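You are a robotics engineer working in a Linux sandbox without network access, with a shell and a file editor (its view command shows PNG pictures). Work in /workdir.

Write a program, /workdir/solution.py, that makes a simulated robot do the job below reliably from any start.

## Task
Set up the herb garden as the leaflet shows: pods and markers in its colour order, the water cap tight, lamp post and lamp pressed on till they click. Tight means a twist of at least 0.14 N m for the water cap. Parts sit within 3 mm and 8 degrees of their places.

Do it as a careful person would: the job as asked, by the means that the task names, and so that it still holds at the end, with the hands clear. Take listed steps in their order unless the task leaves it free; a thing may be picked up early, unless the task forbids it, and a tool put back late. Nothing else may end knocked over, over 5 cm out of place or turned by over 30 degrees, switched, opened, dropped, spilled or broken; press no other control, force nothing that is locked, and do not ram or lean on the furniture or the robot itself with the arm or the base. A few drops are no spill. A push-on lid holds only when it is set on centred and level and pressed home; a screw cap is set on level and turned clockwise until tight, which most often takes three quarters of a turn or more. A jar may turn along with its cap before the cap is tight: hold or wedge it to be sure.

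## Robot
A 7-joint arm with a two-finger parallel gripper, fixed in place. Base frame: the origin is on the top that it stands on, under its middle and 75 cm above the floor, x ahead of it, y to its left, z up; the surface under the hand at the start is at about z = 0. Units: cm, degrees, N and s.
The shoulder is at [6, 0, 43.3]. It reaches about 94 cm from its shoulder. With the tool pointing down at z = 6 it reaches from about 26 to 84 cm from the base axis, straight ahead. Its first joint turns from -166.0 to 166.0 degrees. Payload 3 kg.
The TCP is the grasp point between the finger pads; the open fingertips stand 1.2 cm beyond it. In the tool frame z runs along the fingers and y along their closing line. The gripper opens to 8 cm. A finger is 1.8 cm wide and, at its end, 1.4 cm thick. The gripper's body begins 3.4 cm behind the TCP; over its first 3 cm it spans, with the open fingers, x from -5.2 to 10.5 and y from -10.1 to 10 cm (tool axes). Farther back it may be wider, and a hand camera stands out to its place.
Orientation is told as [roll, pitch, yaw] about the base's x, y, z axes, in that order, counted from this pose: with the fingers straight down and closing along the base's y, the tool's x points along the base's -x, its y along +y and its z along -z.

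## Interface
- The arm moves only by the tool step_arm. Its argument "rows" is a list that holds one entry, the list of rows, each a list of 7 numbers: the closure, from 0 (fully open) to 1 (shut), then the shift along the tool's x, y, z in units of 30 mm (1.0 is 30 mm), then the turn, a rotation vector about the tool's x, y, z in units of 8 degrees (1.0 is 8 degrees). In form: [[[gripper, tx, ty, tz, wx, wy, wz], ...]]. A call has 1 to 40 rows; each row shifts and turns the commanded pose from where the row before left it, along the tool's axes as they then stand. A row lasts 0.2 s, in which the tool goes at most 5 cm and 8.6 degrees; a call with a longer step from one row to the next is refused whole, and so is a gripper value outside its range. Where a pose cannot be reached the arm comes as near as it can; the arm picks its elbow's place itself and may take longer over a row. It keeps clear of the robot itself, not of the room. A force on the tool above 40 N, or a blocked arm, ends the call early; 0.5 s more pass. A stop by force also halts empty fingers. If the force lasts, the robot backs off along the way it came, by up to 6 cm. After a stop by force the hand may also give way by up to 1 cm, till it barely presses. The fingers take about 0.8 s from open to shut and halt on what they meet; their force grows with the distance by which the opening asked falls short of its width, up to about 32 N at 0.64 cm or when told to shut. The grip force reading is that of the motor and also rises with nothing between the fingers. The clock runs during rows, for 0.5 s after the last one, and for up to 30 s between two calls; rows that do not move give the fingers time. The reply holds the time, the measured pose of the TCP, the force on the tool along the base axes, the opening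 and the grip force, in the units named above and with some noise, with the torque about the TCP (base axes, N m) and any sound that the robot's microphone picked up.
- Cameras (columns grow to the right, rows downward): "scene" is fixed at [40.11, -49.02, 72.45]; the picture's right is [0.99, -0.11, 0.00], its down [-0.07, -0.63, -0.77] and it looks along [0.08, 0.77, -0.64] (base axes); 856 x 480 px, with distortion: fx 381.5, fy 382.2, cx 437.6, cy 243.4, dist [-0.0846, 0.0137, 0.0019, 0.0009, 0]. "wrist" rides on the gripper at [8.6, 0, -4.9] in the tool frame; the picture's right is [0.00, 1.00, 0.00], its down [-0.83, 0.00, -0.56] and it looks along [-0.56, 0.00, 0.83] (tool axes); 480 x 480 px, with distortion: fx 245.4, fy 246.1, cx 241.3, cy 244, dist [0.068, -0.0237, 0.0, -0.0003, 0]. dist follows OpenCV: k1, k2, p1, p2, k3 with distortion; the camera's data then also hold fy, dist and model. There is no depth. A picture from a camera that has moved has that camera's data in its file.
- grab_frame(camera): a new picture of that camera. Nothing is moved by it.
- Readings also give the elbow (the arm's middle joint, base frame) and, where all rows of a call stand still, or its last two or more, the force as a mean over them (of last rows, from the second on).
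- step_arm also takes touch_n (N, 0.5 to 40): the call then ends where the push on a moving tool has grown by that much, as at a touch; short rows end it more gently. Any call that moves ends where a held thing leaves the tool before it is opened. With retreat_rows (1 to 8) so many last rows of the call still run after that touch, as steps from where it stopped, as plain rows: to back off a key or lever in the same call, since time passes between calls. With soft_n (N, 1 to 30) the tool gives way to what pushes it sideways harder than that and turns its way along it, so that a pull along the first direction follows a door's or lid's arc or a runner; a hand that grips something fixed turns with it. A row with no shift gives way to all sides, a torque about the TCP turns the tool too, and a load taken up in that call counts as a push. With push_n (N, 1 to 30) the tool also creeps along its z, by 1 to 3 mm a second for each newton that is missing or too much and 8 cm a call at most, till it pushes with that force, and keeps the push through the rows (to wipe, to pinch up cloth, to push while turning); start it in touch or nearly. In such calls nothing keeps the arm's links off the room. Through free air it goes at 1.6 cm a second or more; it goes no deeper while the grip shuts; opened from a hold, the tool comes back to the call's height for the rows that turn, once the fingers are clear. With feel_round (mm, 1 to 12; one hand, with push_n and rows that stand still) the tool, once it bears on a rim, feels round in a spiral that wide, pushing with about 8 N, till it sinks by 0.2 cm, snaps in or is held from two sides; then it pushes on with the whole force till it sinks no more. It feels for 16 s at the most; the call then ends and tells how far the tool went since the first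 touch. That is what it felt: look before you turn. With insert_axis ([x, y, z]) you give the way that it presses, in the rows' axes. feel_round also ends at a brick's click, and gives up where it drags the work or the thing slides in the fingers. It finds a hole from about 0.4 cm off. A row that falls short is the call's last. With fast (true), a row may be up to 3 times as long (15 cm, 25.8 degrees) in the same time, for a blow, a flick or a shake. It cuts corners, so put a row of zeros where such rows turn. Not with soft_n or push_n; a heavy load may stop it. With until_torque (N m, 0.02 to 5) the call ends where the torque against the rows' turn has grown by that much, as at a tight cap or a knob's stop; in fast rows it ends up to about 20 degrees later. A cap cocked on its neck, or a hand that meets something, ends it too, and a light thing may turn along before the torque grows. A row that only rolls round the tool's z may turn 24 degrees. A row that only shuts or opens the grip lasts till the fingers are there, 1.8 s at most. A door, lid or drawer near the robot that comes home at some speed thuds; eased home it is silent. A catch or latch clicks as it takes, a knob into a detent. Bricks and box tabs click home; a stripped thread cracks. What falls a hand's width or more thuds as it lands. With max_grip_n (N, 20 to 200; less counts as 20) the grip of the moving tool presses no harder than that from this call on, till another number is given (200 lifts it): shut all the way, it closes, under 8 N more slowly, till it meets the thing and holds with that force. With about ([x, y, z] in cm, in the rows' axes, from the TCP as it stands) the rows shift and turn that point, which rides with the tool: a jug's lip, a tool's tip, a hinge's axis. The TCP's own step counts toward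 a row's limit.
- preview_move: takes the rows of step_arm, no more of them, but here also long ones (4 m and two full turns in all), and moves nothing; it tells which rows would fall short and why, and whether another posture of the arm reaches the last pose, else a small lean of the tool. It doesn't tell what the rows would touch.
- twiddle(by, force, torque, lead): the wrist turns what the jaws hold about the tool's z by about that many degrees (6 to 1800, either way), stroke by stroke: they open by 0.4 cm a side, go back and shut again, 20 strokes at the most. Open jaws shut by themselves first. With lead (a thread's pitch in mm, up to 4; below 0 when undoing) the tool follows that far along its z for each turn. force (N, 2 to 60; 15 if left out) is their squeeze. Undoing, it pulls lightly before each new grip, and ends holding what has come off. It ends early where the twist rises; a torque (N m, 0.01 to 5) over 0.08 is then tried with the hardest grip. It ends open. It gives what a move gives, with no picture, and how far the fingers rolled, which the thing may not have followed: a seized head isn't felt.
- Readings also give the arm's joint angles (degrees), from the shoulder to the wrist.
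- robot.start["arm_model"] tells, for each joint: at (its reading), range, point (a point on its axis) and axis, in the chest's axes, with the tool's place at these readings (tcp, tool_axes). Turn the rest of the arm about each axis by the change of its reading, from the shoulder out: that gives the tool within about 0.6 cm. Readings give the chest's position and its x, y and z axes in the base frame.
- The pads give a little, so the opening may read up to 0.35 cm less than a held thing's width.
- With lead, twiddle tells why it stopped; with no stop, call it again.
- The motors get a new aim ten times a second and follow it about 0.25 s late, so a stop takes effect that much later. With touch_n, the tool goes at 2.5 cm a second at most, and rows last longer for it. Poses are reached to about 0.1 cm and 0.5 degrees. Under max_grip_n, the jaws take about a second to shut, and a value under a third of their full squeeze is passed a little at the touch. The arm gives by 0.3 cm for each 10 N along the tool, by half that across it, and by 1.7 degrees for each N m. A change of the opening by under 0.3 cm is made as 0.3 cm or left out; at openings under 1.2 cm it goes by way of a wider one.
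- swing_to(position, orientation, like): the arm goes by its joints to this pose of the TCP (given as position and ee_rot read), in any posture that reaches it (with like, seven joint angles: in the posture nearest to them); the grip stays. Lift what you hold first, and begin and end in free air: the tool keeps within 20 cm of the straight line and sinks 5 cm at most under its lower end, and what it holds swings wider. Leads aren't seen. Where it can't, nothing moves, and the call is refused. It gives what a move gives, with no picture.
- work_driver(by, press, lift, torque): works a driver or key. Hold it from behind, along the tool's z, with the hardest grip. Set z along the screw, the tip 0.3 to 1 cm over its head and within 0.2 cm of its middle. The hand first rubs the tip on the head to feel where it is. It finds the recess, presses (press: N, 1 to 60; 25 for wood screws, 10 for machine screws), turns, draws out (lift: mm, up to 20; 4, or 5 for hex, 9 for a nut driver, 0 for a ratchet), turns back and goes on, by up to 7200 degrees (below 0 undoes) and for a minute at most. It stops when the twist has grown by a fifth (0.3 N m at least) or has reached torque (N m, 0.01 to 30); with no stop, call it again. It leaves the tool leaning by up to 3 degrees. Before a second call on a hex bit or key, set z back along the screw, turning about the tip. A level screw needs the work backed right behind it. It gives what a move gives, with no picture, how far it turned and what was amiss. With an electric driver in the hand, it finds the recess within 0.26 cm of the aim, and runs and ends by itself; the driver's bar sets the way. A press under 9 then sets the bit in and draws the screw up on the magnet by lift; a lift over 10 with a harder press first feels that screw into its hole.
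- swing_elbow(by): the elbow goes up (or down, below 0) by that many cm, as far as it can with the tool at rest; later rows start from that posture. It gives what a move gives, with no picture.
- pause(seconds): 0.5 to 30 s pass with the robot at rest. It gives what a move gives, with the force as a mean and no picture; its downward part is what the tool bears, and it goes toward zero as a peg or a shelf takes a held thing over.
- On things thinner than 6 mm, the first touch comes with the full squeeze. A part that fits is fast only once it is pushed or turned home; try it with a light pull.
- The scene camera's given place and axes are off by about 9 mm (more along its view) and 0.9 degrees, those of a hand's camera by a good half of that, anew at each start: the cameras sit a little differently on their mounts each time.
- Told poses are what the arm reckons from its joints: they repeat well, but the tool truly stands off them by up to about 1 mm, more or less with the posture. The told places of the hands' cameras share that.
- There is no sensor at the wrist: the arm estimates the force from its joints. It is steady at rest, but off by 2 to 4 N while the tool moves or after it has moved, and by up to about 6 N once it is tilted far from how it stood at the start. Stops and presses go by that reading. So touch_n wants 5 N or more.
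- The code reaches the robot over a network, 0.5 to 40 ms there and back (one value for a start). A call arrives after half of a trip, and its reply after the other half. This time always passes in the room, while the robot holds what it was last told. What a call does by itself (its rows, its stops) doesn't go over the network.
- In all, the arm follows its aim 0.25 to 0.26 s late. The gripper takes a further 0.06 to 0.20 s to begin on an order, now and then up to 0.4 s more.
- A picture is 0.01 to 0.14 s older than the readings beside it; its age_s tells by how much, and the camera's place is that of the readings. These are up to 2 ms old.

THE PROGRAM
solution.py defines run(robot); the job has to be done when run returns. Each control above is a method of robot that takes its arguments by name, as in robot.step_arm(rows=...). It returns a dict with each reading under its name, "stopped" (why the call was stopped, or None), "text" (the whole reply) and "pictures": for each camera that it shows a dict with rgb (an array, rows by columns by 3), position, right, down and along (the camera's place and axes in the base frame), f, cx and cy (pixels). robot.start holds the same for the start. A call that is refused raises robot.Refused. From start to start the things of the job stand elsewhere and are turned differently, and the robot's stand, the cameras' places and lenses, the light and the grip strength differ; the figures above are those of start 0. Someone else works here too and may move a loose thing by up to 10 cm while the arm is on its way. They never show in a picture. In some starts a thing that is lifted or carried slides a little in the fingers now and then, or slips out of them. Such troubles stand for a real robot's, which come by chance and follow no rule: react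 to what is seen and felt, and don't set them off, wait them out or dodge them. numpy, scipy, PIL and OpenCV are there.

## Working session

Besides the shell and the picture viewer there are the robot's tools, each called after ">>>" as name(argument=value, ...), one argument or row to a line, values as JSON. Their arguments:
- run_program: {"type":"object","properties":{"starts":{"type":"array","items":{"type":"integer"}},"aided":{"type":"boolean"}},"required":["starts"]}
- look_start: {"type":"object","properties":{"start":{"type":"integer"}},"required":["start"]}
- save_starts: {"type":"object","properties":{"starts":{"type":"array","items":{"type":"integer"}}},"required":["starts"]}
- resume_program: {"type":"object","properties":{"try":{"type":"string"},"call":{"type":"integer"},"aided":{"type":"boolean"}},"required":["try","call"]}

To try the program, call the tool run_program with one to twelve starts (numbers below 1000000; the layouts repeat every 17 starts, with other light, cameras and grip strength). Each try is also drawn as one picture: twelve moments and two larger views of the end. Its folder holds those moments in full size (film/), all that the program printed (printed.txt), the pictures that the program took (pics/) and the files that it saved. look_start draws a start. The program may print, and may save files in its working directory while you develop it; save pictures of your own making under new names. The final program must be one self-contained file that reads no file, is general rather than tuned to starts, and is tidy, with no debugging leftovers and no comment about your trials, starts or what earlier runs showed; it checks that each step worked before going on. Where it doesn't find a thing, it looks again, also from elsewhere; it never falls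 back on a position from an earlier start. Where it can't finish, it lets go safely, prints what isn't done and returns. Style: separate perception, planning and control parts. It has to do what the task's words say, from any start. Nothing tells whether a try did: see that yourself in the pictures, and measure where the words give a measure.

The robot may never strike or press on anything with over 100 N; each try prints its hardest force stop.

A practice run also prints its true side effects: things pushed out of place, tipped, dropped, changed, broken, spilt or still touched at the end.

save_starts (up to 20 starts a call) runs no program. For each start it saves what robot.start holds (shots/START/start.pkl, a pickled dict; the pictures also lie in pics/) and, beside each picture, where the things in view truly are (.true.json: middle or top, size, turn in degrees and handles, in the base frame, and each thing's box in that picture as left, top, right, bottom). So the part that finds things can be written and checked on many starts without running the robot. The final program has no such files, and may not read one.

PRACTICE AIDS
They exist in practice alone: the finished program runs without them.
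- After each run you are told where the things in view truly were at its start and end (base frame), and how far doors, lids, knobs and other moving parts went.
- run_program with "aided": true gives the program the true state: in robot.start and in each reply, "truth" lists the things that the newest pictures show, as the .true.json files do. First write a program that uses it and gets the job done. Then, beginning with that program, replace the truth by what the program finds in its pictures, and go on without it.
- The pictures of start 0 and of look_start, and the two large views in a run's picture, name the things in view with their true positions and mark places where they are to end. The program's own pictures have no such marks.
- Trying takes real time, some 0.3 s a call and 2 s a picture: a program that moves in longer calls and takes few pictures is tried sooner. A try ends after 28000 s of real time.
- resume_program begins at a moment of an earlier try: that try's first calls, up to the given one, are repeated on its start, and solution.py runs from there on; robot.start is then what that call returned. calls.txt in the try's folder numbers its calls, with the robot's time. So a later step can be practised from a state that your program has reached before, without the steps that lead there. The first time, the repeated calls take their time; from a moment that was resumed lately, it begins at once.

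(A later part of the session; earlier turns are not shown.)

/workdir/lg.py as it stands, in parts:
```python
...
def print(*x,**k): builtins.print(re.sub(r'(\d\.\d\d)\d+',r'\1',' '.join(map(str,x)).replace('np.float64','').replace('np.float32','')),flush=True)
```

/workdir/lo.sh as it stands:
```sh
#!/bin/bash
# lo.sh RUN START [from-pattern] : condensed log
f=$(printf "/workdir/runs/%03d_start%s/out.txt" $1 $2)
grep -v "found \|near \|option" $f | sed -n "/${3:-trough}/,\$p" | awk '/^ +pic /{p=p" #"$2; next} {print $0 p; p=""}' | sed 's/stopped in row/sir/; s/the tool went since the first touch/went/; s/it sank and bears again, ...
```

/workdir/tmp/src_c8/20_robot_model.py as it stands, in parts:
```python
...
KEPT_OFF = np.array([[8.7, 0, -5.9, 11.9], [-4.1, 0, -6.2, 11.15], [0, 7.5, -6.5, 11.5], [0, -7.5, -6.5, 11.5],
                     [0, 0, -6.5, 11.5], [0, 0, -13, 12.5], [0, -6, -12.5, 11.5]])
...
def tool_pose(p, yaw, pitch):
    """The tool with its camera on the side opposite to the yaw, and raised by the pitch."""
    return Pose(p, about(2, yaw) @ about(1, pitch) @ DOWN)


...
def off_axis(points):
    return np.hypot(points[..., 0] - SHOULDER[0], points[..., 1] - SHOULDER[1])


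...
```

```bash
cd /workdir; for s in 200 202 203 205 207 208 209 210; do echo "== $s"; grep -E "refused|preview|force|pressed|turned|== .*lamp|felt|inspect.*(lamp|cap|gauge)|post top" runs/027_start$s/out.txt | sed 's/  */ /g' | cut -c1-200 | tail -22; done
```

```text
== 200
 felt -0.02 off [-0.05 -0.15 -0.02]
 refused [ -43.4 20.6 6.6 158.5 -117.5 -8.1 10.2] [-45.53 8.32 26.26 156.02 -47.56 1.14 -29.9 ]
 refused [ -35.9 4.1 51. 150.4 82.7 -4.3 -107.3] [ -17.26 12.05 49.26 145.95 149.61 -18.49 -151. ]
 felt -0.01 off [-0.16 -0.04 -0.01]
 felt 0.04 off [-0.12 0.05 0.04]
 turned 360.0 False [33.66 5.91 11.56] [ -0.8 24.6 26.8 151.9 116.9 -12.2 46.4]
 turned 720.0 False [33.67 5.9 11.16] [ 1.5 24.8 24.5 151.9 116.4 -11.1 47.3]
 turned 881.0 True [33.77 5.91 11.06] [ 4.1 25.8 19.7 148.1 130.8 -11.2 -32.2]
 == 1183 s (real 1824) lamp post [17.62 24.72 9.6 ] seat score -0.3 width 1.50
 pressed [40.97 24.44 23.87] [-2.4 -2.4 15.6] 1
 == 1262 s (real 1938) lamp [24.54 13.71 2.5 ] station score -7.2 width 4.90
 == 1308 s (real 2000) lamp [18.05 42.85 2.55] seat score 0.5 width 4.00
 post top [40.82 24.36 22.67] was [40.88 24.42 22.7 ] [ 0.22 -0.26 1.21] Match(share=(0.62), visible=(130.0), views=2)
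 == 1315 s (real 2008) lamp [18.05 42.85 2.55] seat score 0.5 width 4.00
 felt 0.19 off [ 0.01 -0.02 0.19]
 pressed [40.89 24.41 24.78] [-5.9 -7.2 26.8] 1
 inspect float gauge (array([0.07, 0.02, 0.02]), '0.63 8')
 inspect water cap (array([0.02, 0.01, 0.06]), '0.87 20')
 inspect lamp post (array([ 0.07, 0.05, -0.03]), '0.82 51')
 inspect lamp (array([ 0.18, 0.09, -0.13]), '0.71 29')
== 202
 refused [ 46.5 32.7 35.7 133.7 123.1 -25.5 -71.4] [ 60.08 18.97 11. 142.52 74.96 -8.81 -28.93]
 felt 0.01 off [-0.1 -0.03 0.01]
 felt -0.11 off [ 0.4 -0.33 -0.11]
 felt 0.02 off [-0.08 0. 0.02]
 felt 0.30 off [-0.08 0. 0.3 ]
 turned 360.0 False [33.85 1.03 11.49] [-11.8 24.4 28.2 153.6 112.7 -12. 41.1]
 turned 720.0 False [33.79 1.03 11.06] [ -5.4 24. 22.4 153.9 112.3 -9.7 42.9]
 turned 886.0 True [33.9 1.11 11.14] [ -4. 25.1 18.8 149.3 129.6 -10.6 -39.4]
 == 1213 s (real 1914) lamp post [17.54 19.73 9.6 ] seat score -0.6 width 1.50
 1286.4 [41.01 19.63 23.85] F [-0.9, 0.5, 1.9] gap 0.0 ['heard: snap', 'stopped in row 1: the force on the tool passed its limit at 40 N (the readings are from after the stop)']
 pressed [41.01 19.63 23.85] [-0.9 0.5 1.9] 1
 == 1293 s (real 2018) lamp [24.48 14.68 2.5 ] station score -6.6 width 4.90
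 refused [ 119.9 24. -54.5 135.1 -157.2 -28.8 48.2] [ 131.38 55.13 -52.42 120.25 -152.34 -23.41 68. ]
 == 1332 s (real 2066) lamp [19.66 39.67 2.55] seat score 0.5 width 4.00
 post top [40.93 19.52 22.65] was [40.94 19.63 22.7 ] [ 0.04 0.6 -178.47] Match(share=(0.62), visible=(123.0), views=2)
 == 1341 s (real 2076) lamp [19.66 39.67 2.55] seat score 0.1 width 4.00
 felt 0.22 off [-0.04 0.15 0.22]
 pressed [40.98 19.65 24.75] [-6.4 -1. 25.5] 1
 inspect float gauge (array([ 0.02, -0.05, 0.01]), '0.51 7')
 inspect water cap (array([ 0. , -0.01, 0.13]), '0.88 23')
 inspect lamp post (array([ 0.01, 0.02, -0.05]), '0.74 45')
 inspect lamp (array([ 0.16, 0.1 , -0.13]), '0.81 23')
== 203
 refused [-26.7 17.9 6.9 163.2 144.5 -10. 15.3] [-25.25 13.12 20.07 156.52 149.94 -12.31 -66.35]
 preview [-26.7 17.9 6.9 163.2 144.5 -10. 15.3] would fall short: row 8, 9, 10, 11 (row 8: the arm would meet the robot's body; short by 0.5 cm and 4.0 degrees; another posture of the arm reaches the 
 refused [-26.7 17.9 6.9 163.2 144.5 -10. 15.3] [-25.25 13.12 20.07 156.52 149.94 -12.31 -66.35]
 preview [-26.7 17.9 6.9 163.2 144.5 -10. 15.3] would fall short: row 8, 9, 10, 11 (row 8: the arm would meet the robot's body; short by 0.5 cm and 4.0 degrees; another posture of the arm reaches the 
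 felt -0.15 off [ 0.55 -0.15 -0.15]
 felt 0.05 off [-0.05 0.01 0.05]
 turned 360.0 False [33.84 0.99 11.53] [-10.9 24.4 27.1 152.9 115.6 -12.1 37.9]
 turned 720.0 False [34.02 0.96 11.33] [-13.8 24.3 31. 156.8 99.3 -12.5 55.3]
 turned 911.0 True [33.97 0.91 11.08] [ -6.5 25.6 20.3 148.9 129.9 -11. 0.4]
 == 1153 s (real 1842) lamp post [17.49 19.69 9.6 ] seat score -0.6 width 1.50
 pressed [40.92 19.48 23.86] [-3.6 -2.8 16.7] 1
 == 1228 s (real 1948) lamp [24.49 14.59 2.5 ] station score -6.7 width 4.90
 refused [ 108.5 26.7 -46.8 161. -146.3 14.9 33.5] [ 132.38 55.82 -50.9 117.49 -155.87 -25.52 74. ]
 == 1272 s (real 2002) lamp [17.85 40.67 2.55] seat score 0.5 width 4.00
 post top [40.84 19.42 22.67] was [40.88 19.46 22.7 ] [ 0.35 0.35 -178.45] Match(share=(0.70), visible=(126.5), views=2)
 == 1278 s (real 2009) lamp [17.85 40.67 2.55] seat score 0.2 width 4.00
 felt 0.15 off [0.04 0.25 0.15]
 pressed [40.91 19.39 24.78] [-4.3 -1.4 21.3] 1
 inspect float gauge (array([ 0.06, -0.01, 0.01]), '0.60 7')
 inspect water cap (array([-0.01, 0.01, 0.07]), '0.86 19')
 inspect lamp post (array([ 0.05, 0.02, -0.03]), '0.78 44')
 inspect lamp (array([ 0.18, 0.06, -0.1 ]), '0.83 23')
== 205
 preview [-28. 18.1 8.9 163.3 142.4 -10.4 18.1] would fall short: row 4, 5, 6, 7, 8, 9, 10, 11, 12, 13, 14, 15 (row 4: the arm would meet the robot's body; short by 0.4 cm and 3.0 degrees; another pos
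 refused [-28. 18.1 8.9 163.3 142.4 -10.4 18.1] [-34.84 14.2 29.36 156.69 148.06 -12.56 -72.45]
 preview [-28. 18.1 8.9 163.3 142.4 -10.4 18.1] would fall short: row 4, 5, 6, 7, 8, 9, 10, 11, 12, 13, 14, 15 (row 4: the arm would meet the robot's body; short by 0.4 cm and 3.0 degrees; another pos
 felt 0.06 off [-0.08 -0.04 0.06]
 felt 0.02 off [-0.03 -0. 0.02]
 felt 0.03 off [-0.13 -0.02 0.03]
 turned 360.0 False [33.9 1.02 11.61] [ -8.2 24. 23.8 151.6 121.8 -11.4 31.8]
 turned 720.0 False [33.75 0.9 11.21] [ -6. 23.6 23.2 154.7 109.6 -9.9 45.5]
 turned 885.0 True [33.88 0.99 11.09] [ -5. 25.4 19.3 149. 130. -11. -40.8]
 == 1106 s (real 1806) lamp post [17.59 19.7 9.6 ] seat score -0.6 width 1.50
 pressed [40.95 19.52 23.82] [-0.7 -1.1 17.7] 1
 == 1176 s (real 1898) lamp [24.56 14.69 2.5 ] station score -6.4 width 4.90
 refused [ 107.2 25.9 -46.3 161.2 -144.3 15.3 30.3] [ 131.83 54.89 -52.51 120.93 -152.22 -23.14 68. ]
 == 1223 s (real 1962) lamp [19.38 39.3 2.55] seat score 0.5 width 4.00
 post top [40.84 19.41 22.64] was [40.86 19.46 22.7 ] [ 0.02 0.37 -178.97] Match(share=(0.66), visible=(134.0), views=2)
 == 1229 s (real 1970) lamp [19.38 39.3 2.55] seat score 0.1 width 4.00
 felt 0.18 off [-0.05 0.18 0.18]
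 pressed [40.91 19.47 24.77] [-6.6 -4.3 28.5] 1
 inspect float gauge (array([-0.05, 0.04, -0.02]), '0.70 7')
 inspect water cap (array([-0.01, 0.02, 0.05]), '0.86 19')
 inspect lamp post (array([-0.01, 0.04, -0.06]), '0.72 51')
 inspect lamp (array([ 0.15, 0.09, -0.14]), '0.76 27')
== 207
 preview [-28.2 17.9 8.1 163.4 143.1 -10. 15.9] would fall short: row 3, 4, 5, 6, 7, 8, 9, 10, 11, 12, 13, 14, 15 (row 3: the arm would meet the robot's body; short by 0.8 cm and 7.0 degrees; another 
 refused [-28.2 17.9 8.1 163.4 143.1 -10. 15.9] [-35.55 14.16 29.47 156.78 148.14 -12.39 -73.55]
 preview [-28.2 17.9 8.1 163.4 143.1 -10. 15.9] would fall short: row 3, 4, 5, 6, 7, 8, 9, 10, 11, 12, 13, 14, 15 (row 3: the arm would meet the robot's body; short by 0.8 cm and 7.0 degrees; another 
 felt 0.05 off [-0.08 0.06 0.05]
 felt 0.02 off [-0.01 0.02 0.02]
 felt 0.03 off [-0.1 0.09 0.03]
 turned 360.0 False [33.73 0.87 11.48] [ -7.2 23.6 23.5 153.3 116.2 -10.5 37.7]
 turned 720.0 False [33.71 0.99 11.18] [ -5.1 23.6 22.6 154.6 110.4 -9.8 45.1]
 turned 911.0 True [33.7 0.89 11. ] [ -4.4 25.1 18.8 149.8 128.6 -10.1 -22.5]
 == 1164 s (real 1826) lamp post [17.51 19.65 9.6 ] seat score -0.6 width 1.50
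 pressed [40.84 19.37 23.85] [-2.7 -0.7 16.5] 1
 == 1234 s (real 1924) lamp [24.4 14.57 2.5 ] station score -6.7 width 4.90
 refused [ 106.9 25.5 -46.7 161.3 -145. 15.3 30.1] [ 131.3 54.68 -52.31 120.97 -152.65 -22.85 68. ]
 == 1282 s (real 1980) lamp [19.44 39.3 2.55] seat score 0.5 width 4.00
 post top [40.71 19.26 22.65] was [40.74 19.28 22.7 ] [ 0.14 -0.12 1.26] Match(share=(0.67), visible=(122.0), views=2)
 == 1289 s (real 1988) lamp [19.44 39.3 2.55] seat score 0.5 width 4.00
 felt 0.21 off [-0.01 0.03 0.21]
 pressed [40.83 19.37 24.78] [-5.8 -4.8 27.9] 1
 inspect float gauge (array([-0.05, -0.03, -0. ]), '0.51 6')
 inspect water cap (array([-0.03, 0.03, 0.1 ]), '0.89 24')
 inspect lamp post (array([ 0.03, 0.04, -0.05]), '0.79 45')
 inspect lamp (array([ 0.17, 0.09, -0.08]), '0.65 24')
== 208
 refused [-20.7 36.8 92.6 144.2 -64.8 52. 58.4] [-79.82 46.29 86.39 161.46 -76.25 47.96 65. ]
 refused [-98.1 50.8 90.2 160. -67.5 54.7 49.5] [-81.13 50.13 87.91 161.48 -77. 51.92 35. ]
 felt 0.02 off [-0.3 0.04 0.02]
 felt -0.10 off [-0.32 -0.2 -0.1 ]
 turned 360.0 False [33.74 6.01 11.41] [ -3.5 25.8 29. 151.2 116.8 -13.5 45.7]
 turned 720.0 False [33.68 6.04 11.17] [ 1.1 25.2 25. 151.5 117.3 -11.7 46. ]
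 turned 881.0 True [33.8 5.99 11.04] [ 3.6 26. 20.4 148. 130. -11.5 -33.5]
 == 1215 s (real 1933) lamp post [17.55 24.73 9.6 ] seat score -0.3 width 1.50
 pressed [40.77 24.51 23.85] [-2.5 -2.3 18.9] 1
 == 1292 s (real 2038) lamp [24.44 13.72 2.5 ] station score -7.2 width 4.90
 == 1335 s (real 2088) lamp [23.95 47.58 2.55] seat score 0.6 width 4.00
 post top [40.69 24.44 22.66] was [40.71 24.56 22.7 ] [ 0.08 0.58 -178.86] Match(share=(0.67), visible=(117.5), views=2)
 == 1343 s (real 2097) lamp [23.95 47.58 2.55] seat score 0.0 width 4.00
 felt 0.19 off [ 0.04 -0.18 0.19]
 pressed [40.7 24.57 24.76] [-5.3 -1.3 24. ] 1
 inspect float gauge (array([-0.01, 0.05, -0.01]), '0.56 7')
 inspect water cap (array([-0.03, -0.03, 0.08]), '0.86 18')
 inspect lamp post (array([ 0.02, 0.01, -0.04]), '0.83 40')
 inspect lamp (array([ 0.19, 0.09, -0.11]), '0.76 27')
== 209
 felt -0.02 off [-0.01 0. -0.02]
 refused [ -43.2 20.7 6.4 158.8 -116.2 -8.1 8.9] [-42. 8.75 23.1 156.33 -46.37 0.99 -33.55]
 felt 0.42 off [ 0.23 -0.17 0.42]
 felt 0.02 off [-0.02 0. 0.02]
 felt -0.11 off [-0.09 -0.02 -0.11]
 felt 0.17 off [ 0.22 -0.07 0.17]
 felt 0.01 off [-0.37 -0.05 0.01]
 turned 360.0 False [33.49 5.96 11.53] [ 0.2 24.8 25.7 151.4 119.5 -12.4 43.6]
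 turned 720.0 False [33.43 5.91 11.23] [ 2.9 24.7 23.4 151.9 117.8 -11.2 45.5]
 turned 881.0 True [33.56 6. 11.09] [ 3.3 25.6 21. 148.9 128.4 -11.1 -24.7]
 == 1231 s (real 2031) lamp post [17.53 24.72 9.6 ] seat score -0.3 width 1.50
 felt 0.06 off [-0.09 0.02 0.06]
 pressed [40.59 24.59 23.82] [-3.6 -3.8 13.8] 1
 == 1311 s (real 2148) lamp [24.42 13.74 2.5 ] station score -7.3 width 4.90
 == 1352 s (real 2208) lamp [23.36 47.41 2.55] seat score 0.6 width 4.00
 post top [40.35 24.51 22.65] was [40.38 24.62 22.7 ] [0.26 0. 1.15] Match(share=(0.62), visible=(125.0), views=2)
 == 1361 s (real 2218) lamp [23.36 47.41 2.55] seat score 0.6 width 4.00
 pressed [40.43 24.57 24.73] [-5.4 -5.3 25.2] 1
 inspect float gauge (array([ 0.04, 0.01, -0. ]), '0.39 7')
 inspect water cap (array([ 0.03, -0. , 0. ]), '0.87 20')
 inspect lamp post (array([ 0.02, -0. , -0.04]), '0.75 46')
 inspect lamp (array([ 0.15, 0.1 , -0.16]), '0.65 29')
== 210
 refused [ 84.7 7.8 -38.4 154. 13.8 20.3 -16.3] [130.92 35.58 -28.53 135.4 -38.06 28.85 -37. ]
 turned 360.0 False [33.62 5.99 11.48] [ -0.3 24.8 26.5 151.8 116.8 -12.4 47.2]
 turned 720.0 False [33.59 6.03 11.25] [ 1. 25.3 25.1 151.2 118.4 -12.1 45.3]
 turned 881.0 True [33.6 6. 11.08] [ 4.5 25.7 19.9 148.4 129.9 -11.4 -31. ]
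 == 1356 s (real 2048) lamp post [17.45 24.66 9.6 ] seat score -0.3 width 1.50
 pressed [40.76 24.5 23.84] [-2.7 -0.1 17.7] 1
 == 1424 s (real 2149) lamp [24.36 13.69 2.5 ] station score -7.5 width 4.90
 == 1472 s (real 2219) lamp [17.94 43.11 2.55] seat score 0.6 width 4.00
 post top [40.61 24.41 22.66] was [40.61 24.46 22.7 ] [ 0.22 -0.06 0.76] Match(share=(0.66), visible=(124.0), views=2)
 == 1478 s (real 2227) lamp [17.94 43.11 2.55] seat score 0.6 width 4.00
 pressed [40.75 24.47 24.75] [-6.6 -6.8 30.2] 1
 inspect float gauge (array([ 0. , 0.07, -0.01]), '0.51 7')
 inspect water cap (array([0.06, 0.03, 0.06]), '0.86 19')
 inspect lamp post (array([ 0.06, 0.05, -0.04]), '0.74 45')
 inspect lamp (array([ 0.17, 0.09, -0.13]), '0.72 27')
```

```bash
cd /workdir; cat lg.py lib.py; W=230 ./lo.sh 27 206 "== 3[0-9][0-9] s" | head -42
```

```text
"""Helpers for log.pk files. exec after lib.py."""
import builtins,re
def tell_reply(*a): pass
def rundir(run,start=None): return glob.glob('/workdir/runs/%03d_start%s'%(run,start if start is not None else '*'))[0]
def entries(d):
    L=[]; f=open(d+'/log.pk','rb')
    for _ in range(5000):
        try: L.append(pickle.load(f))
        except Exception: break
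    return L
KINDS={k.name:k for k,_,_ in KIT}
def eye_of(e): return Eye(Pose(*e['mount']),e['balance'])
def view_of(e,eye=None): return View(eye or eye_of(e),dict(e['pic'],rgb=cv2.imdecode(e['pic']['rgb'],1)),Pose(*e['tool']),e['gap'])
def scene_of(e):
    sc=Scene(Pose(*e['trough']),unseen=0)
    sc.parts=[Part(KINDS[n],Pose(p,R),c,d) for n,c,d,p,R in e['parts']]
    sc.holders=[Solid(Pose(p,R),h) for p,R,h in e['holders']]
    sc.steps=steps_of(sc.trough,COLOURS)
    for s in sc.seats:
        s.part=next((p for p in sc.parts if p.kind is s.kind and np.linalg.norm(p.pose.p-s.pose.p)<0.6),None)
    return sc
def held_of(e):
    if e['held']: n,c,p,R=e['held']; return Part(KINDS[n],Pose(*e['tool'])*Pose(p,R),c)
def picture(e,win=None,scale=1.0,over=True,gamma=0.8,label='',extra=()):
    v=view_of(e); im=cv2.imdecode(e['pic']['rgb'],1)[...,::-1]
    x,y,w,h=win or (0,0,480,480)
    im=cv2.resize((255*(im[y:y+h,x:x+w]/255.)**gamma).astype(np.uint8),None,fx=scale,fy=scale,interpolation=cv2.INTER_CUBIC if scale>1 else cv2.INTER_AREA)
    if over and e['trough']:
        for part in scene_of(e).parts+[held_of(e)]*bool(e['held'])+list(extra):
            for c in contours_of(part.looks,part.pose,[v],Obstacles([]),floor_of(part)):
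                for u in (v.project(part.pose(c.points))-[x,y]+0.5)*scale-0.5: cv2.circle(im,tuple(int(round(t)) for t in u),0 if scale<1.5 else 1,(255,0,255) if part in extra else (255,255,0),-1)
    cv2.putText(im,label+' %s %.0f'%(e['tag'],e['t']),(3,13),0,0.45,(0,255,255),1); return im
def sheet(ims,cols,f='/workdir/tmp/m.png'):
    h=max(i.shape[0] for i in ims); w=max(i.shape[1] for i in ims); rows=-(-len(ims)//cols)
    M=np.zeros((rows*h,cols*w,3),np.uint8)
    for k,i in enumerate(ims): M[k//cols*h:k//cols*h+i.shape[0],k%cols*w:k%cols*w+i.shape[1]]=i
    cv2.imwrite(f,M)
def print(*x,**k): builtins.print(re.sub(r'(\d\.\d\d)\d+',r'\1',' '.join(map(str,x)).replace('np.float64','').replace('np.float32','')),flush=True)
import glob,time,sys,pickle
for _f in sorted(glob.glob('/workdir/src/[0-9]*.py')): exec(compile(open(_f).read(),_f,'exec'))
exec(open('/workdir/dev_world.py').read())
np.set_printoptions(suppress=True,linewidth=180,precision=2)
 == 315 s (real 554) purple pod [23.89 34.89 4.6 ] seat score -2.0 width 3.30
 access p=[23.89 34.89 8.2 ] yaw 30 pitch 5 roll 0 leg [0. 0. 5.6] [112. 18. -43. 151. 41. 24. 2.]
 access p=[35.99 8.77 11.8 ] yaw 10 pitch 5 roll 0 leg [0. 0. 2.] [123. 72. -86. 161. 84. 76. -46.]
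 track [0.04 0.04] -0.03 0.93 80 #44
 locate purple pod [ 0.04 -0.01 0. ] [0. 0. 0.] 0.82 48 / 0.82 48
 locate purple pod [-0.01 0. 0. ] [0. 0. 0.] 0.75 121 / 0.69 73 #45
 gripped 3.1 [-0.2 0.2 2.1]
 held: staying 0.76 slid 0.86 foot [ 0.01 -0.02 -0.03] turn [0.11 1.61 0.03] stayed [ 0.02 -0. 0.01] #46
 track [-0.02 -0.02] -0.06 0.97 221
 345.3 [36.01 8.79 11.84] F [0.0, 0.5, 0.9] gap 3.1 ['sir 38: TOUCH']
 lowered -0.02 of 5.40
 track [-0.01 0.01] -0.10 0.98 225 #47
 seated purple pod [-0.03 0.03 0.01] 0.84 23
 == 352 s (real 605) red pod [21.7 26.68 4.6 ] seat score -1.2 width 3.30
 access p=[21.7 26.68 8.2 ] yaw 70 pitch -0 roll 0 leg [1.3 2.2 5. ] [132. 21. -57. 160. 67. 19. -58.]
 access p=[36.04 23.2 11.8 ] yaw 40 pitch -0 roll 0 leg [0. 0. 2.] [128. 28. -78. 155. 59. 33. -43.]
 refused [121.6 49.6 -87.9 161.8 72.8 55. -42.3] [144.85 33.01 -66.69 158.5 77.94 30.77 -64. ]
 track [-0.01 -0.03] -0.22 0.96 101 #48
 locate red pod [ 0.01 -0.01 0. ] [0. 0. 0.] 0.86 54 / 0.86 54
 361.8 [22.15 27.08 11.33] F [-0.3, 0.0, 1.3] gap 4.7 ['sir 10: TOUCH']
362 s: the hand met something on its way down
 == 365 s (real 625) red pod [21.71 26.66 4.6 ] seat score -1.3 width 3.30
 access p=[21.71 26.66 8.2 ] yaw 90 pitch -0 roll 0 leg [1.3 2.2 5. ] [-13. 21. 57. 160. -67. 19. 17.]
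 access p=[36.04 23.16 11.8 ] yaw 40 pitch -0 roll 0 leg [0. 0. 2.] [128. 28. -79. 155. 59. 33. -43.]
 track [-0.02 -0.02] -0.38 0.88 82 #49
 locate red pod [0.02 0. 0. ] [0. 0. 0.] 0.92 54 / 0.92 54
 locate red pod [-0. -0.01 0. ] [0. 0. 0.] 0.85 129 / 0.77 75 #50
 gripped 3.1 [0.1 0.5 1.4]
 held: staying 0.63 slid 0.83 foot [-0.02 -0.09 -0.02] turn [0.34 3.05 0.03] stayed [ 0.02 -0. 0.01] #51
 track [0.01 0.03] -0.28 0.97 246
 390.1 [36.06 23.15 15.92] F [0.3, -0.3, 2.4] gap 3.1 ['sir 18: TOUCH']
 lowered 4.05 of 5.40
 399.6 [35.78 23.05 11.85] F [0.8, 1.0, 0.9] gap 3.1 ['went: [-0.35, -0.11, 0.02]', 'sir 3: SANK']
 felt -0.02 off [-0.15 -0.05 -0.02]
 track [-0.04 -0.02] -0.14 0.98 254 #52
 seated red pod [-0.05 -0.05 0.03] 0.84 24
 == 407 s (real 689) dome [39.49 -9.55 3.4 ] seat score 0.2 width 4.40
 access p=[39.49 -9.55 5.2 ] yaw -90 pitch 15 roll 0 leg [0. 0. 5.6] [ 35. 24. -45. 153. 71. 34. 14.]
 access p=[36. 30.34 13.2 ] yaw 50 pitch 15 roll 0 leg [0. 0. 4.6] [ 0. 15. 44. 140. -16. 45. 8.]
 track [0.12 0.06] 0.08 0.91 81 #53
 locate dome [0.1 0.03 0. ] [0. 0. 0.] 0.92 70 / 0.92 70
 locate dome [ 0.01 -0.03 0. ] [0. 0. 0.] 0.88 174 / 0.83 104 #54
```

```bash
cd /workdir; for s in 200 201 202 203 205 206 207 208 209 210; do echo "== $s"; grep -A1 -E "== .*(red marker \[1|lamp \[24.* 8\.)" runs/027_start$s/out.txt | sed 's/  */ /g' | cut -c1-200 | grep -v "^--" | head -4; done; grep -E "track|==" runs/027_start201/out.txt | awk '/==/{l=$0} /track/{ s=$0; gsub(/[\[\]]/," ",s); split(s,a," "); if (a[2]*a[2]+a[3]*a[3]>0.04) print substr(l,1,80), $0}'
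```

```text
== 200
 == 576 s (real 935) red marker [18.12 9.18 3.4 ] station score -2.1 width 3.60
 access p=[18.53 9.19 5.36] yaw 0 pitch 40 roll 0 leg [2. 1.5 4.9] [120. 67. -69. 160. 78. 94. -34.]
== 201
 == 730 s (real 1260) lamp [24.62 8.66 2.5 ] station score -10.4 width 4.90
 access p=[26.06 8.66 4.65] yaw -0 pitch -3 roll 0 leg [0. 0. 5.6] [ 43. 18. -5. 159. 147. -1. -109.]
 == 1056 s (real 1710) red marker [18.19 4.12 3.4 ] station score -6.2 width 3.60
 access p=[18.82 4.07 5.78] yaw -4 pitch 47 roll 0 leg [2.3 0.7 4.9] [-96. 81. 64. 158. -69. 93. 62.]
== 202
 == 553 s (real 911) lamp [24.47 8.72 2.5 ] station score -10.8 width 4.90
 access p=[23.32 8.72 4.65] yaw -180 pitch 6 roll 0 leg [0. 2.9 4.8] [ 21. 17. 2. 162. -147. 5. -10.]
 == 916 s (real 1509) red marker [18.04 4.22 3.4 ] station score -4.0 width 3.60
 access p=[18.66 4.17 5.78] yaw -5 pitch 49 roll 0 leg [2.3 0.8 4.9] [-95. 81. 63. 157. -67. 93. 62.]
== 203
 == 537 s (real 884) lamp [24.48 8.67 2.5 ] station score -10.9 width 4.90
 access p=[23.33 8.67 4.65] yaw -180 pitch 6 roll 0 leg [0. 2.9 4.8] [ 20. 17. 2. 162. -147. 6. -10.]
 == 879 s (real 1454) red marker [18.08 4.13 3.4 ] station score -4.0 width 3.60
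 access p=[18.7 4.08 5.78] yaw -4 pitch 49 roll 0 leg [2.3 0.8 4.9] [-95. 82. 63. 157. -67. 94. 62.]
== 205
 == 520 s (real 867) lamp [24.51 8.7 2.5 ] station score -11.1 width 4.90
 access p=[25.38 8.69 4.65] yaw -0 pitch -0 roll 0 leg [0. 0. 5.6] [ 29. 18. 7. 158. 148. -4. -112.]
 == 818 s (real 1387) red marker [18.08 4.19 3.4 ] station score -4.0 width 3.60
 access p=[18.71 4.14 5.78] yaw -4 pitch 49 roll 0 leg [2.3 0.8 4.9] [-95. 81. 63. 157. -67. 93. 62.]
== 206
 == 560 s (real 916) lamp [24.46 8.68 2.5 ] station score -8.4 width 4.90
 access p=[23.31 8.68 4.35] yaw 180 pitch 12 roll 0 leg [0. 0. 5.6] [ 15. 17. 0. 162. -152. 1. -13.]
 == 902 s (real 1488) red marker [18.02 4.18 3.4 ] station score -4.1 width 3.60
 access p=[18.65 4.13 5.78] yaw -5 pitch 49 roll 0 leg [2.3 0.8 4.9] [-95. 81. 63. 157. -67. 93. 62.]
== 207
 == 540 s (real 876) lamp [24.45 8.65 2.5 ] station score -11.0 width 4.90
 access p=[23.3 8.65 4.65] yaw 180 pitch 6 roll 0 leg [0. 2.9 4.8] [ 20. 17. 2. 163. -147. 6. -10.]
 == 865 s (real 1399) red marker [18.01 4.16 3.4 ] station score -4.5 width 3.60
 access p=[18.63 4.12 5.57] yaw -4 pitch 49 roll 0 leg [2.3 0.8 4.9] [ 81. 37. -56. 160. 50. 68. -28.]
== 208
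 == 584 s (real 944) red marker [18. 9.22 3.4 ] station score -2.2 width 3.60
 access p=[18.42 9.21 5.36] yaw -0 pitch 40 roll 0 leg [2. 1.5 4.9] [121. 69. -69. 160. 79. 96. -34.]
== 209
 == 542 s (real 947) red marker [18. 9.27 3.4 ] station score -2.1 width 3.60
 access p=[18.42 9.27 5.36] yaw 1 pitch 40 roll 0 leg [2. 1.5 4.9] [121. 68. -69. 160. 78. 94. -34.]
 == 606 s (real 1048) red marker [17.96 9.29 3.4 ] station score -2.2 width 3.60
 access p=[18.37 9.29 5.36] yaw -0 pitch 40 roll 0 leg [2. 1.5 4.9] [-86. 85. 63. 161. -76. 88. 71.]
== 210
 == 791 s (real 1261) red marker [17.93 9.18 3.4 ] station score -2.2 width 3.60
 access p=[18.35 9.18 5.36] yaw 0 pitch 40 roll 0 leg [2. 1.5 4.9] [120. 68. -69. 160. 78. 94. -34.]
  == 150 s (real 338) net pot [39.69 40.94  4.1 ] seat score -1.2 width 5.20       track [-0.28 -0.18] -0.02 0.98 283
  == 258 s (real 507) net pot [38.79 46.75  4.1 ] seat score -1.8 width 5.20       track [-0.39 -0.28] -0.80 0.97 249
  == 624 s (real 1089) dome [ 42.77 -25.09   2.12] station score -1.1 width 4.40       track [ 0.3  -0.02] -1.01 0.74 42
```

```bash
cd /workdir; grep -H "passed its limit\|blocked" runs/027_start*/out.txt | cut -c1-230; grep -B6 -A3 "passed its limit" runs/027_start206/out.txt | cut -c1-200; cat > tmp/br.py <<'E'
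exec(open('lib.py').read()); exec(open('lg.py').read())
rows=[]
for f in glob.glob('runs/02[67]_start*/out.txt'):
    L=open(f).read().split('\n')
    for i,l in enumerate(L):
        if l.startswith('  == '):
            m=re.search(r'p=\[\s*(\S+)\s+(\S+)\s+(\S+?)\s*\] yaw (\S+) pitch (\S+) roll',L[i+1]); x,y,z,yaw,pit=map(float,m.groups())
            t=tool_pose((x,y,z),yaw,pit); v=off_axis(t(KEPT_OFF[:,:3]))-KEPT_OFF[:,3]
            nxt=[]
            for k in L[i+3:i+12]:
                if k.startswith('  == '): break
                nxt.append(k)
            bad=any('no way' in k for k in nxt)
            if v.min()<0.6: rows.append((v.argmin(),round(v.min(),2),bad,f[5:17],l[20:60],(x,y,z,yaw,pit)))
for r in sorted(rows): print(*r)
E
python3 tmp/br.py | cut -c1-150 | head -60
```

```text
runs/027_start202/out.txt:        1286.4 [41.01 19.63 23.85] F [-0.9, 0.5, 1.9] gap 0.0 ['heard: snap', 'stopped in row 1: the force on the tool passed its limit at 40 N (the readings are from after the stop)']
runs/027_start206/out.txt:        110.0 [36.02 30.38 10.4 ] F [-0.2, -0.6, 2.3] gap 4.99 ['stopped in row 35: the force on the tool passed its limit at 40 N (the readings are from after the stop)']
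        pic 21 reach_for 90.7
      locate net pot [ 0.   -0.01  0.  ] [0. 0. 0.] 0.91 131 / 0.87 78
      gripped 5.06 [ 0.1 -0.8  2.4]
        pic 22 carry_over 100.7
         held: staying 0.80 slid 0.78 foot [-0.07 -0.12  0.03] turn [ 0.01  1.29 -0.  ] stayed [-0.01 -0.01 -0.01]
      track [ 0.01 -0.04] 0.10 0.94 187
        110.0 [36.02 30.38 10.4 ] F [-0.2, -0.6, 2.3] gap 4.99 ['stopped in row 35: the force on the tool passed its limit at 40 N (the readings are from after the stop)']
      lowered -0.01 of 4.40
        pic 23 check_seated 116.3
      track [-0.01  0.01] -0.08 0.97 226
0 0.04 False 026_start116 6) red marker [17.94  4.17  3.4 ] statio (18.77, 4.1, 5.57, -5.0, 47.0)
0 0.05 False 026_start112 7) red marker [17.98  4.08  3.4 ] statio (18.81, 4.02, 5.57, -5.0, 47.0)
0 0.06 True 027_start201 10) red marker [18.19  4.12  3.4 ] stati (18.82, 4.07, 5.78, -4.0, 47.0)
0 0.06 True 027_start201 26) red marker [18.19  4.12  3.4 ] stati (18.82, 4.07, 5.78, -4.0, 47.0)
0 0.06 True 027_start201 36) red marker [18.19  4.12  3.4 ] stati (18.82, 4.07, 5.78, -4.0, 47.0)
0 0.06 True 027_start201 44) red marker [18.19  4.12  3.4 ] stati (18.82, 4.07, 5.78, -4.0, 47.0)
0 0.07 False 027_start201 9) purple marker [18.21 -0.9   3.4 ] sta (18.83, -0.9, 5.78, -0.0, 51.0)
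0 0.08 False 026_start111 05) purple marker [18.02 -0.71  3.4 ] st (18.85, -0.7, 5.78, 0.0, 51.0)
0 0.08 False 026_start111 9) red marker [17.99  4.3   3.4 ] statio (18.41, 4.26, 5.78, -4.0, 49.0)
0 0.09 False 026_start35/ ) red marker [17.99  4.21  3.4 ] station (18.82, 4.15, 5.57, -4.0, 47.0)
0 0.09 False 026_start35/ 1) purple marker [18.02 -0.81  3.4 ] sta (18.85, -0.8, 5.78, 1.0, 51.0)
0 0.1 False 026_start112 7) purple marker [18.01 -0.92  3.4 ] sta (18.85, -0.92, 5.78, 0.0, 51.0)
0 0.11 False 027_start206 7) purple marker [18.04 -0.82  3.4 ] sta (18.87, -0.81, 5.78, 0.0, 51.0)
0 0.12 False 027_start202 7) purple marker [18.05 -0.81  3.4 ] sta (18.88, -0.8, 5.78, 0.0, 51.0)
0 0.12 False 027_start207 7) purple marker [18.04 -0.84  3.4 ] sta (18.88, -0.83, 5.78, 1.0, 51.0)
0 0.15 False 026_start117 3) red marker [17.9   4.21  3.4 ] statio (18.53, 4.16, 6.2, -4.0, 49.0)
0 0.16 False 026_start117 5) purple marker [17.93 -0.78  3.4 ] sta (18.56, -0.77, 5.99, 1.0, 53.0)
0 0.18 False 026_start113 6) purple marker [17.96 -0.76  3.4 ] sta (18.58, -0.76, 5.99, 0.0, 53.0)
0 0.18 False 027_start205 5) purple marker [18.11 -0.78  3.4 ] sta (18.94, -0.77, 5.78, 1.0, 51.0)
0 0.19 False 026_start111 9) yellow marker [ 18.05 -10.72   3.4 ]  (18.05, -10.72, 5.99, 5.0, 5.0)
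0 0.19 False 026_start113 5) red marker [17.96  4.22  3.4 ] statio (18.37, 4.19, 6.2, -5.0, 50.0)
0 0.19 False 027_start203 7) purple marker [18.12 -0.87  3.4 ] sta (18.95, -0.86, 5.78, 0.0, 51.0)
0 0.2 False 026_start116 5) purple marker [17.97 -0.87  3.4 ] sta (18.59, -0.86, 5.99, 1.0, 53.0)
0 0.22 False 026_start102 9) purple marker [18.  -0.8  3.4] statio (18.62, -0.8, 5.99, 0.0, 53.0)
0 0.22 False 026_start108 8) purple marker [17.92  4.41  3.4 ] sta (18.54, 4.41, 5.78, 0.0, 49.0)
0 0.23 False 026_start115 ) purple marker [18.    4.23  3.4 ] stat (18.63, 4.24, 5.78, 1.0, 49.0)
0 0.23 False 027_start207 9) red marker [18.01  4.16  3.4 ] statio (18.63, 4.12, 5.57, -4.0, 49.0)
0 0.23 False 027_start208 9) purple marker [18.01  4.22  3.4 ] sta (18.63, 4.22, 5.78, 0.0, 49.0)
0 0.24 False 027_start209 7) purple marker [18.    4.26  3.4 ] sta (18.63, 4.27, 5.78, 1.0, 49.0)
0 0.26 False 027_start206 8) red marker [18.02  4.18  3.4 ] statio (18.65, 4.13, 5.78, -5.0, 49.0)
0 0.27 False 026_start102 5) red marker [18.02  4.22  3.4 ] statio (18.64, 4.16, 5.78, -6.0, 49.0)
0 0.28 False 027_start203 4) red marker [18.08  4.13  3.4 ] statio (18.7, 4.08, 5.78, -4.0, 49.0)
0 0.29 False 027_start202 9) red marker [18.04  4.22  3.4 ] statio (18.66, 4.17, 5.78, -5.0, 49.0)
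0 0.31 False 027_start205 7) red marker [18.08  4.19  3.4 ] statio (18.71, 4.14, 5.78, -4.0, 49.0)
0 0.32 False 026_start42/ 7) purple marker [18.1   4.24  3.4 ] sta (18.72, 4.24, 5.78, 0.0, 49.0)
0 0.32 False 027_start210 2) purple marker [17.94  4.18  3.4 ] sta (18.56, 4.18, 5.78, 0.0, 50.0)
0 0.34 False 027_start200 0) purple marker [18.13  4.17  3.4 ] sta (18.76, 4.17, 5.78, 0.0, 49.0)
0 0.35 False 026_start106 3) purple marker [17.95  4.23  3.4 ] sta (18.57, 4.23, 5.78, 0.0, 50.0)
1 0.04 True 026_start108 37) yellow marker [17.94 -5.62  3.4 ] st (18.15, -5.64, 5.78, 174.0, -15.0)
1 0.04 True 026_start108 58) yellow marker [17.94 -5.62  3.4 ] st (18.15, -5.64, 5.78, 174.0, -15.0)
1 0.04 True 026_start108 69) yellow marker [17.94 -5.62  3.4 ] st (18.15, -5.64, 5.78, 174.0, -15.0)
1 0.04 True 026_start108 79) yellow marker [17.94 -5.62  3.4 ] st (18.15, -5.64, 5.78, 174.0, -15.0)
1 0.11 False 026_start106 5) yellow marker [17.94 -5.75  3.4 ] sta (18.14, -5.77, 5.78, 175.0, -15.0)
1 0.12 False 027_start200 7) yellow marker [18.11 -5.84  3.4 ] sta (18.11, -5.84, 5.36, 175.0, -15.0)
1 0.13 False 027_start210 22) yellow marker [17.93 -5.81  3.4 ] st (18.13, -5.82, 5.78, 175.0, -15.0)
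1 0.14 False 027_start209 7) yellow marker [17.98 -5.71  3.4 ] sta (18.19, -5.73, 5.78, 175.0, -15.0)
1 0.19 False 026_start115 8) yellow marker [17.98 -5.78  3.4 ] sta (18.19, -5.8, 5.78, 176.0, -15.0)
1 0.2 False 027_start208 0) yellow marker [18.   -5.78  3.4 ] sta (18.2, -5.8, 5.78, 176.0, -15.0)
1 0.22 False 026_start42/ 7) yellow marker [18.04 -5.77  3.4 ] sta (18.25, -5.79, 5.78, 175.0, -15.0)
1 0.5 True 026_start35/ 78) lamp [24.21  2.09  2.5 ] station sco (22.19, 2.08, 4.35, -180.0, 6.0)
```

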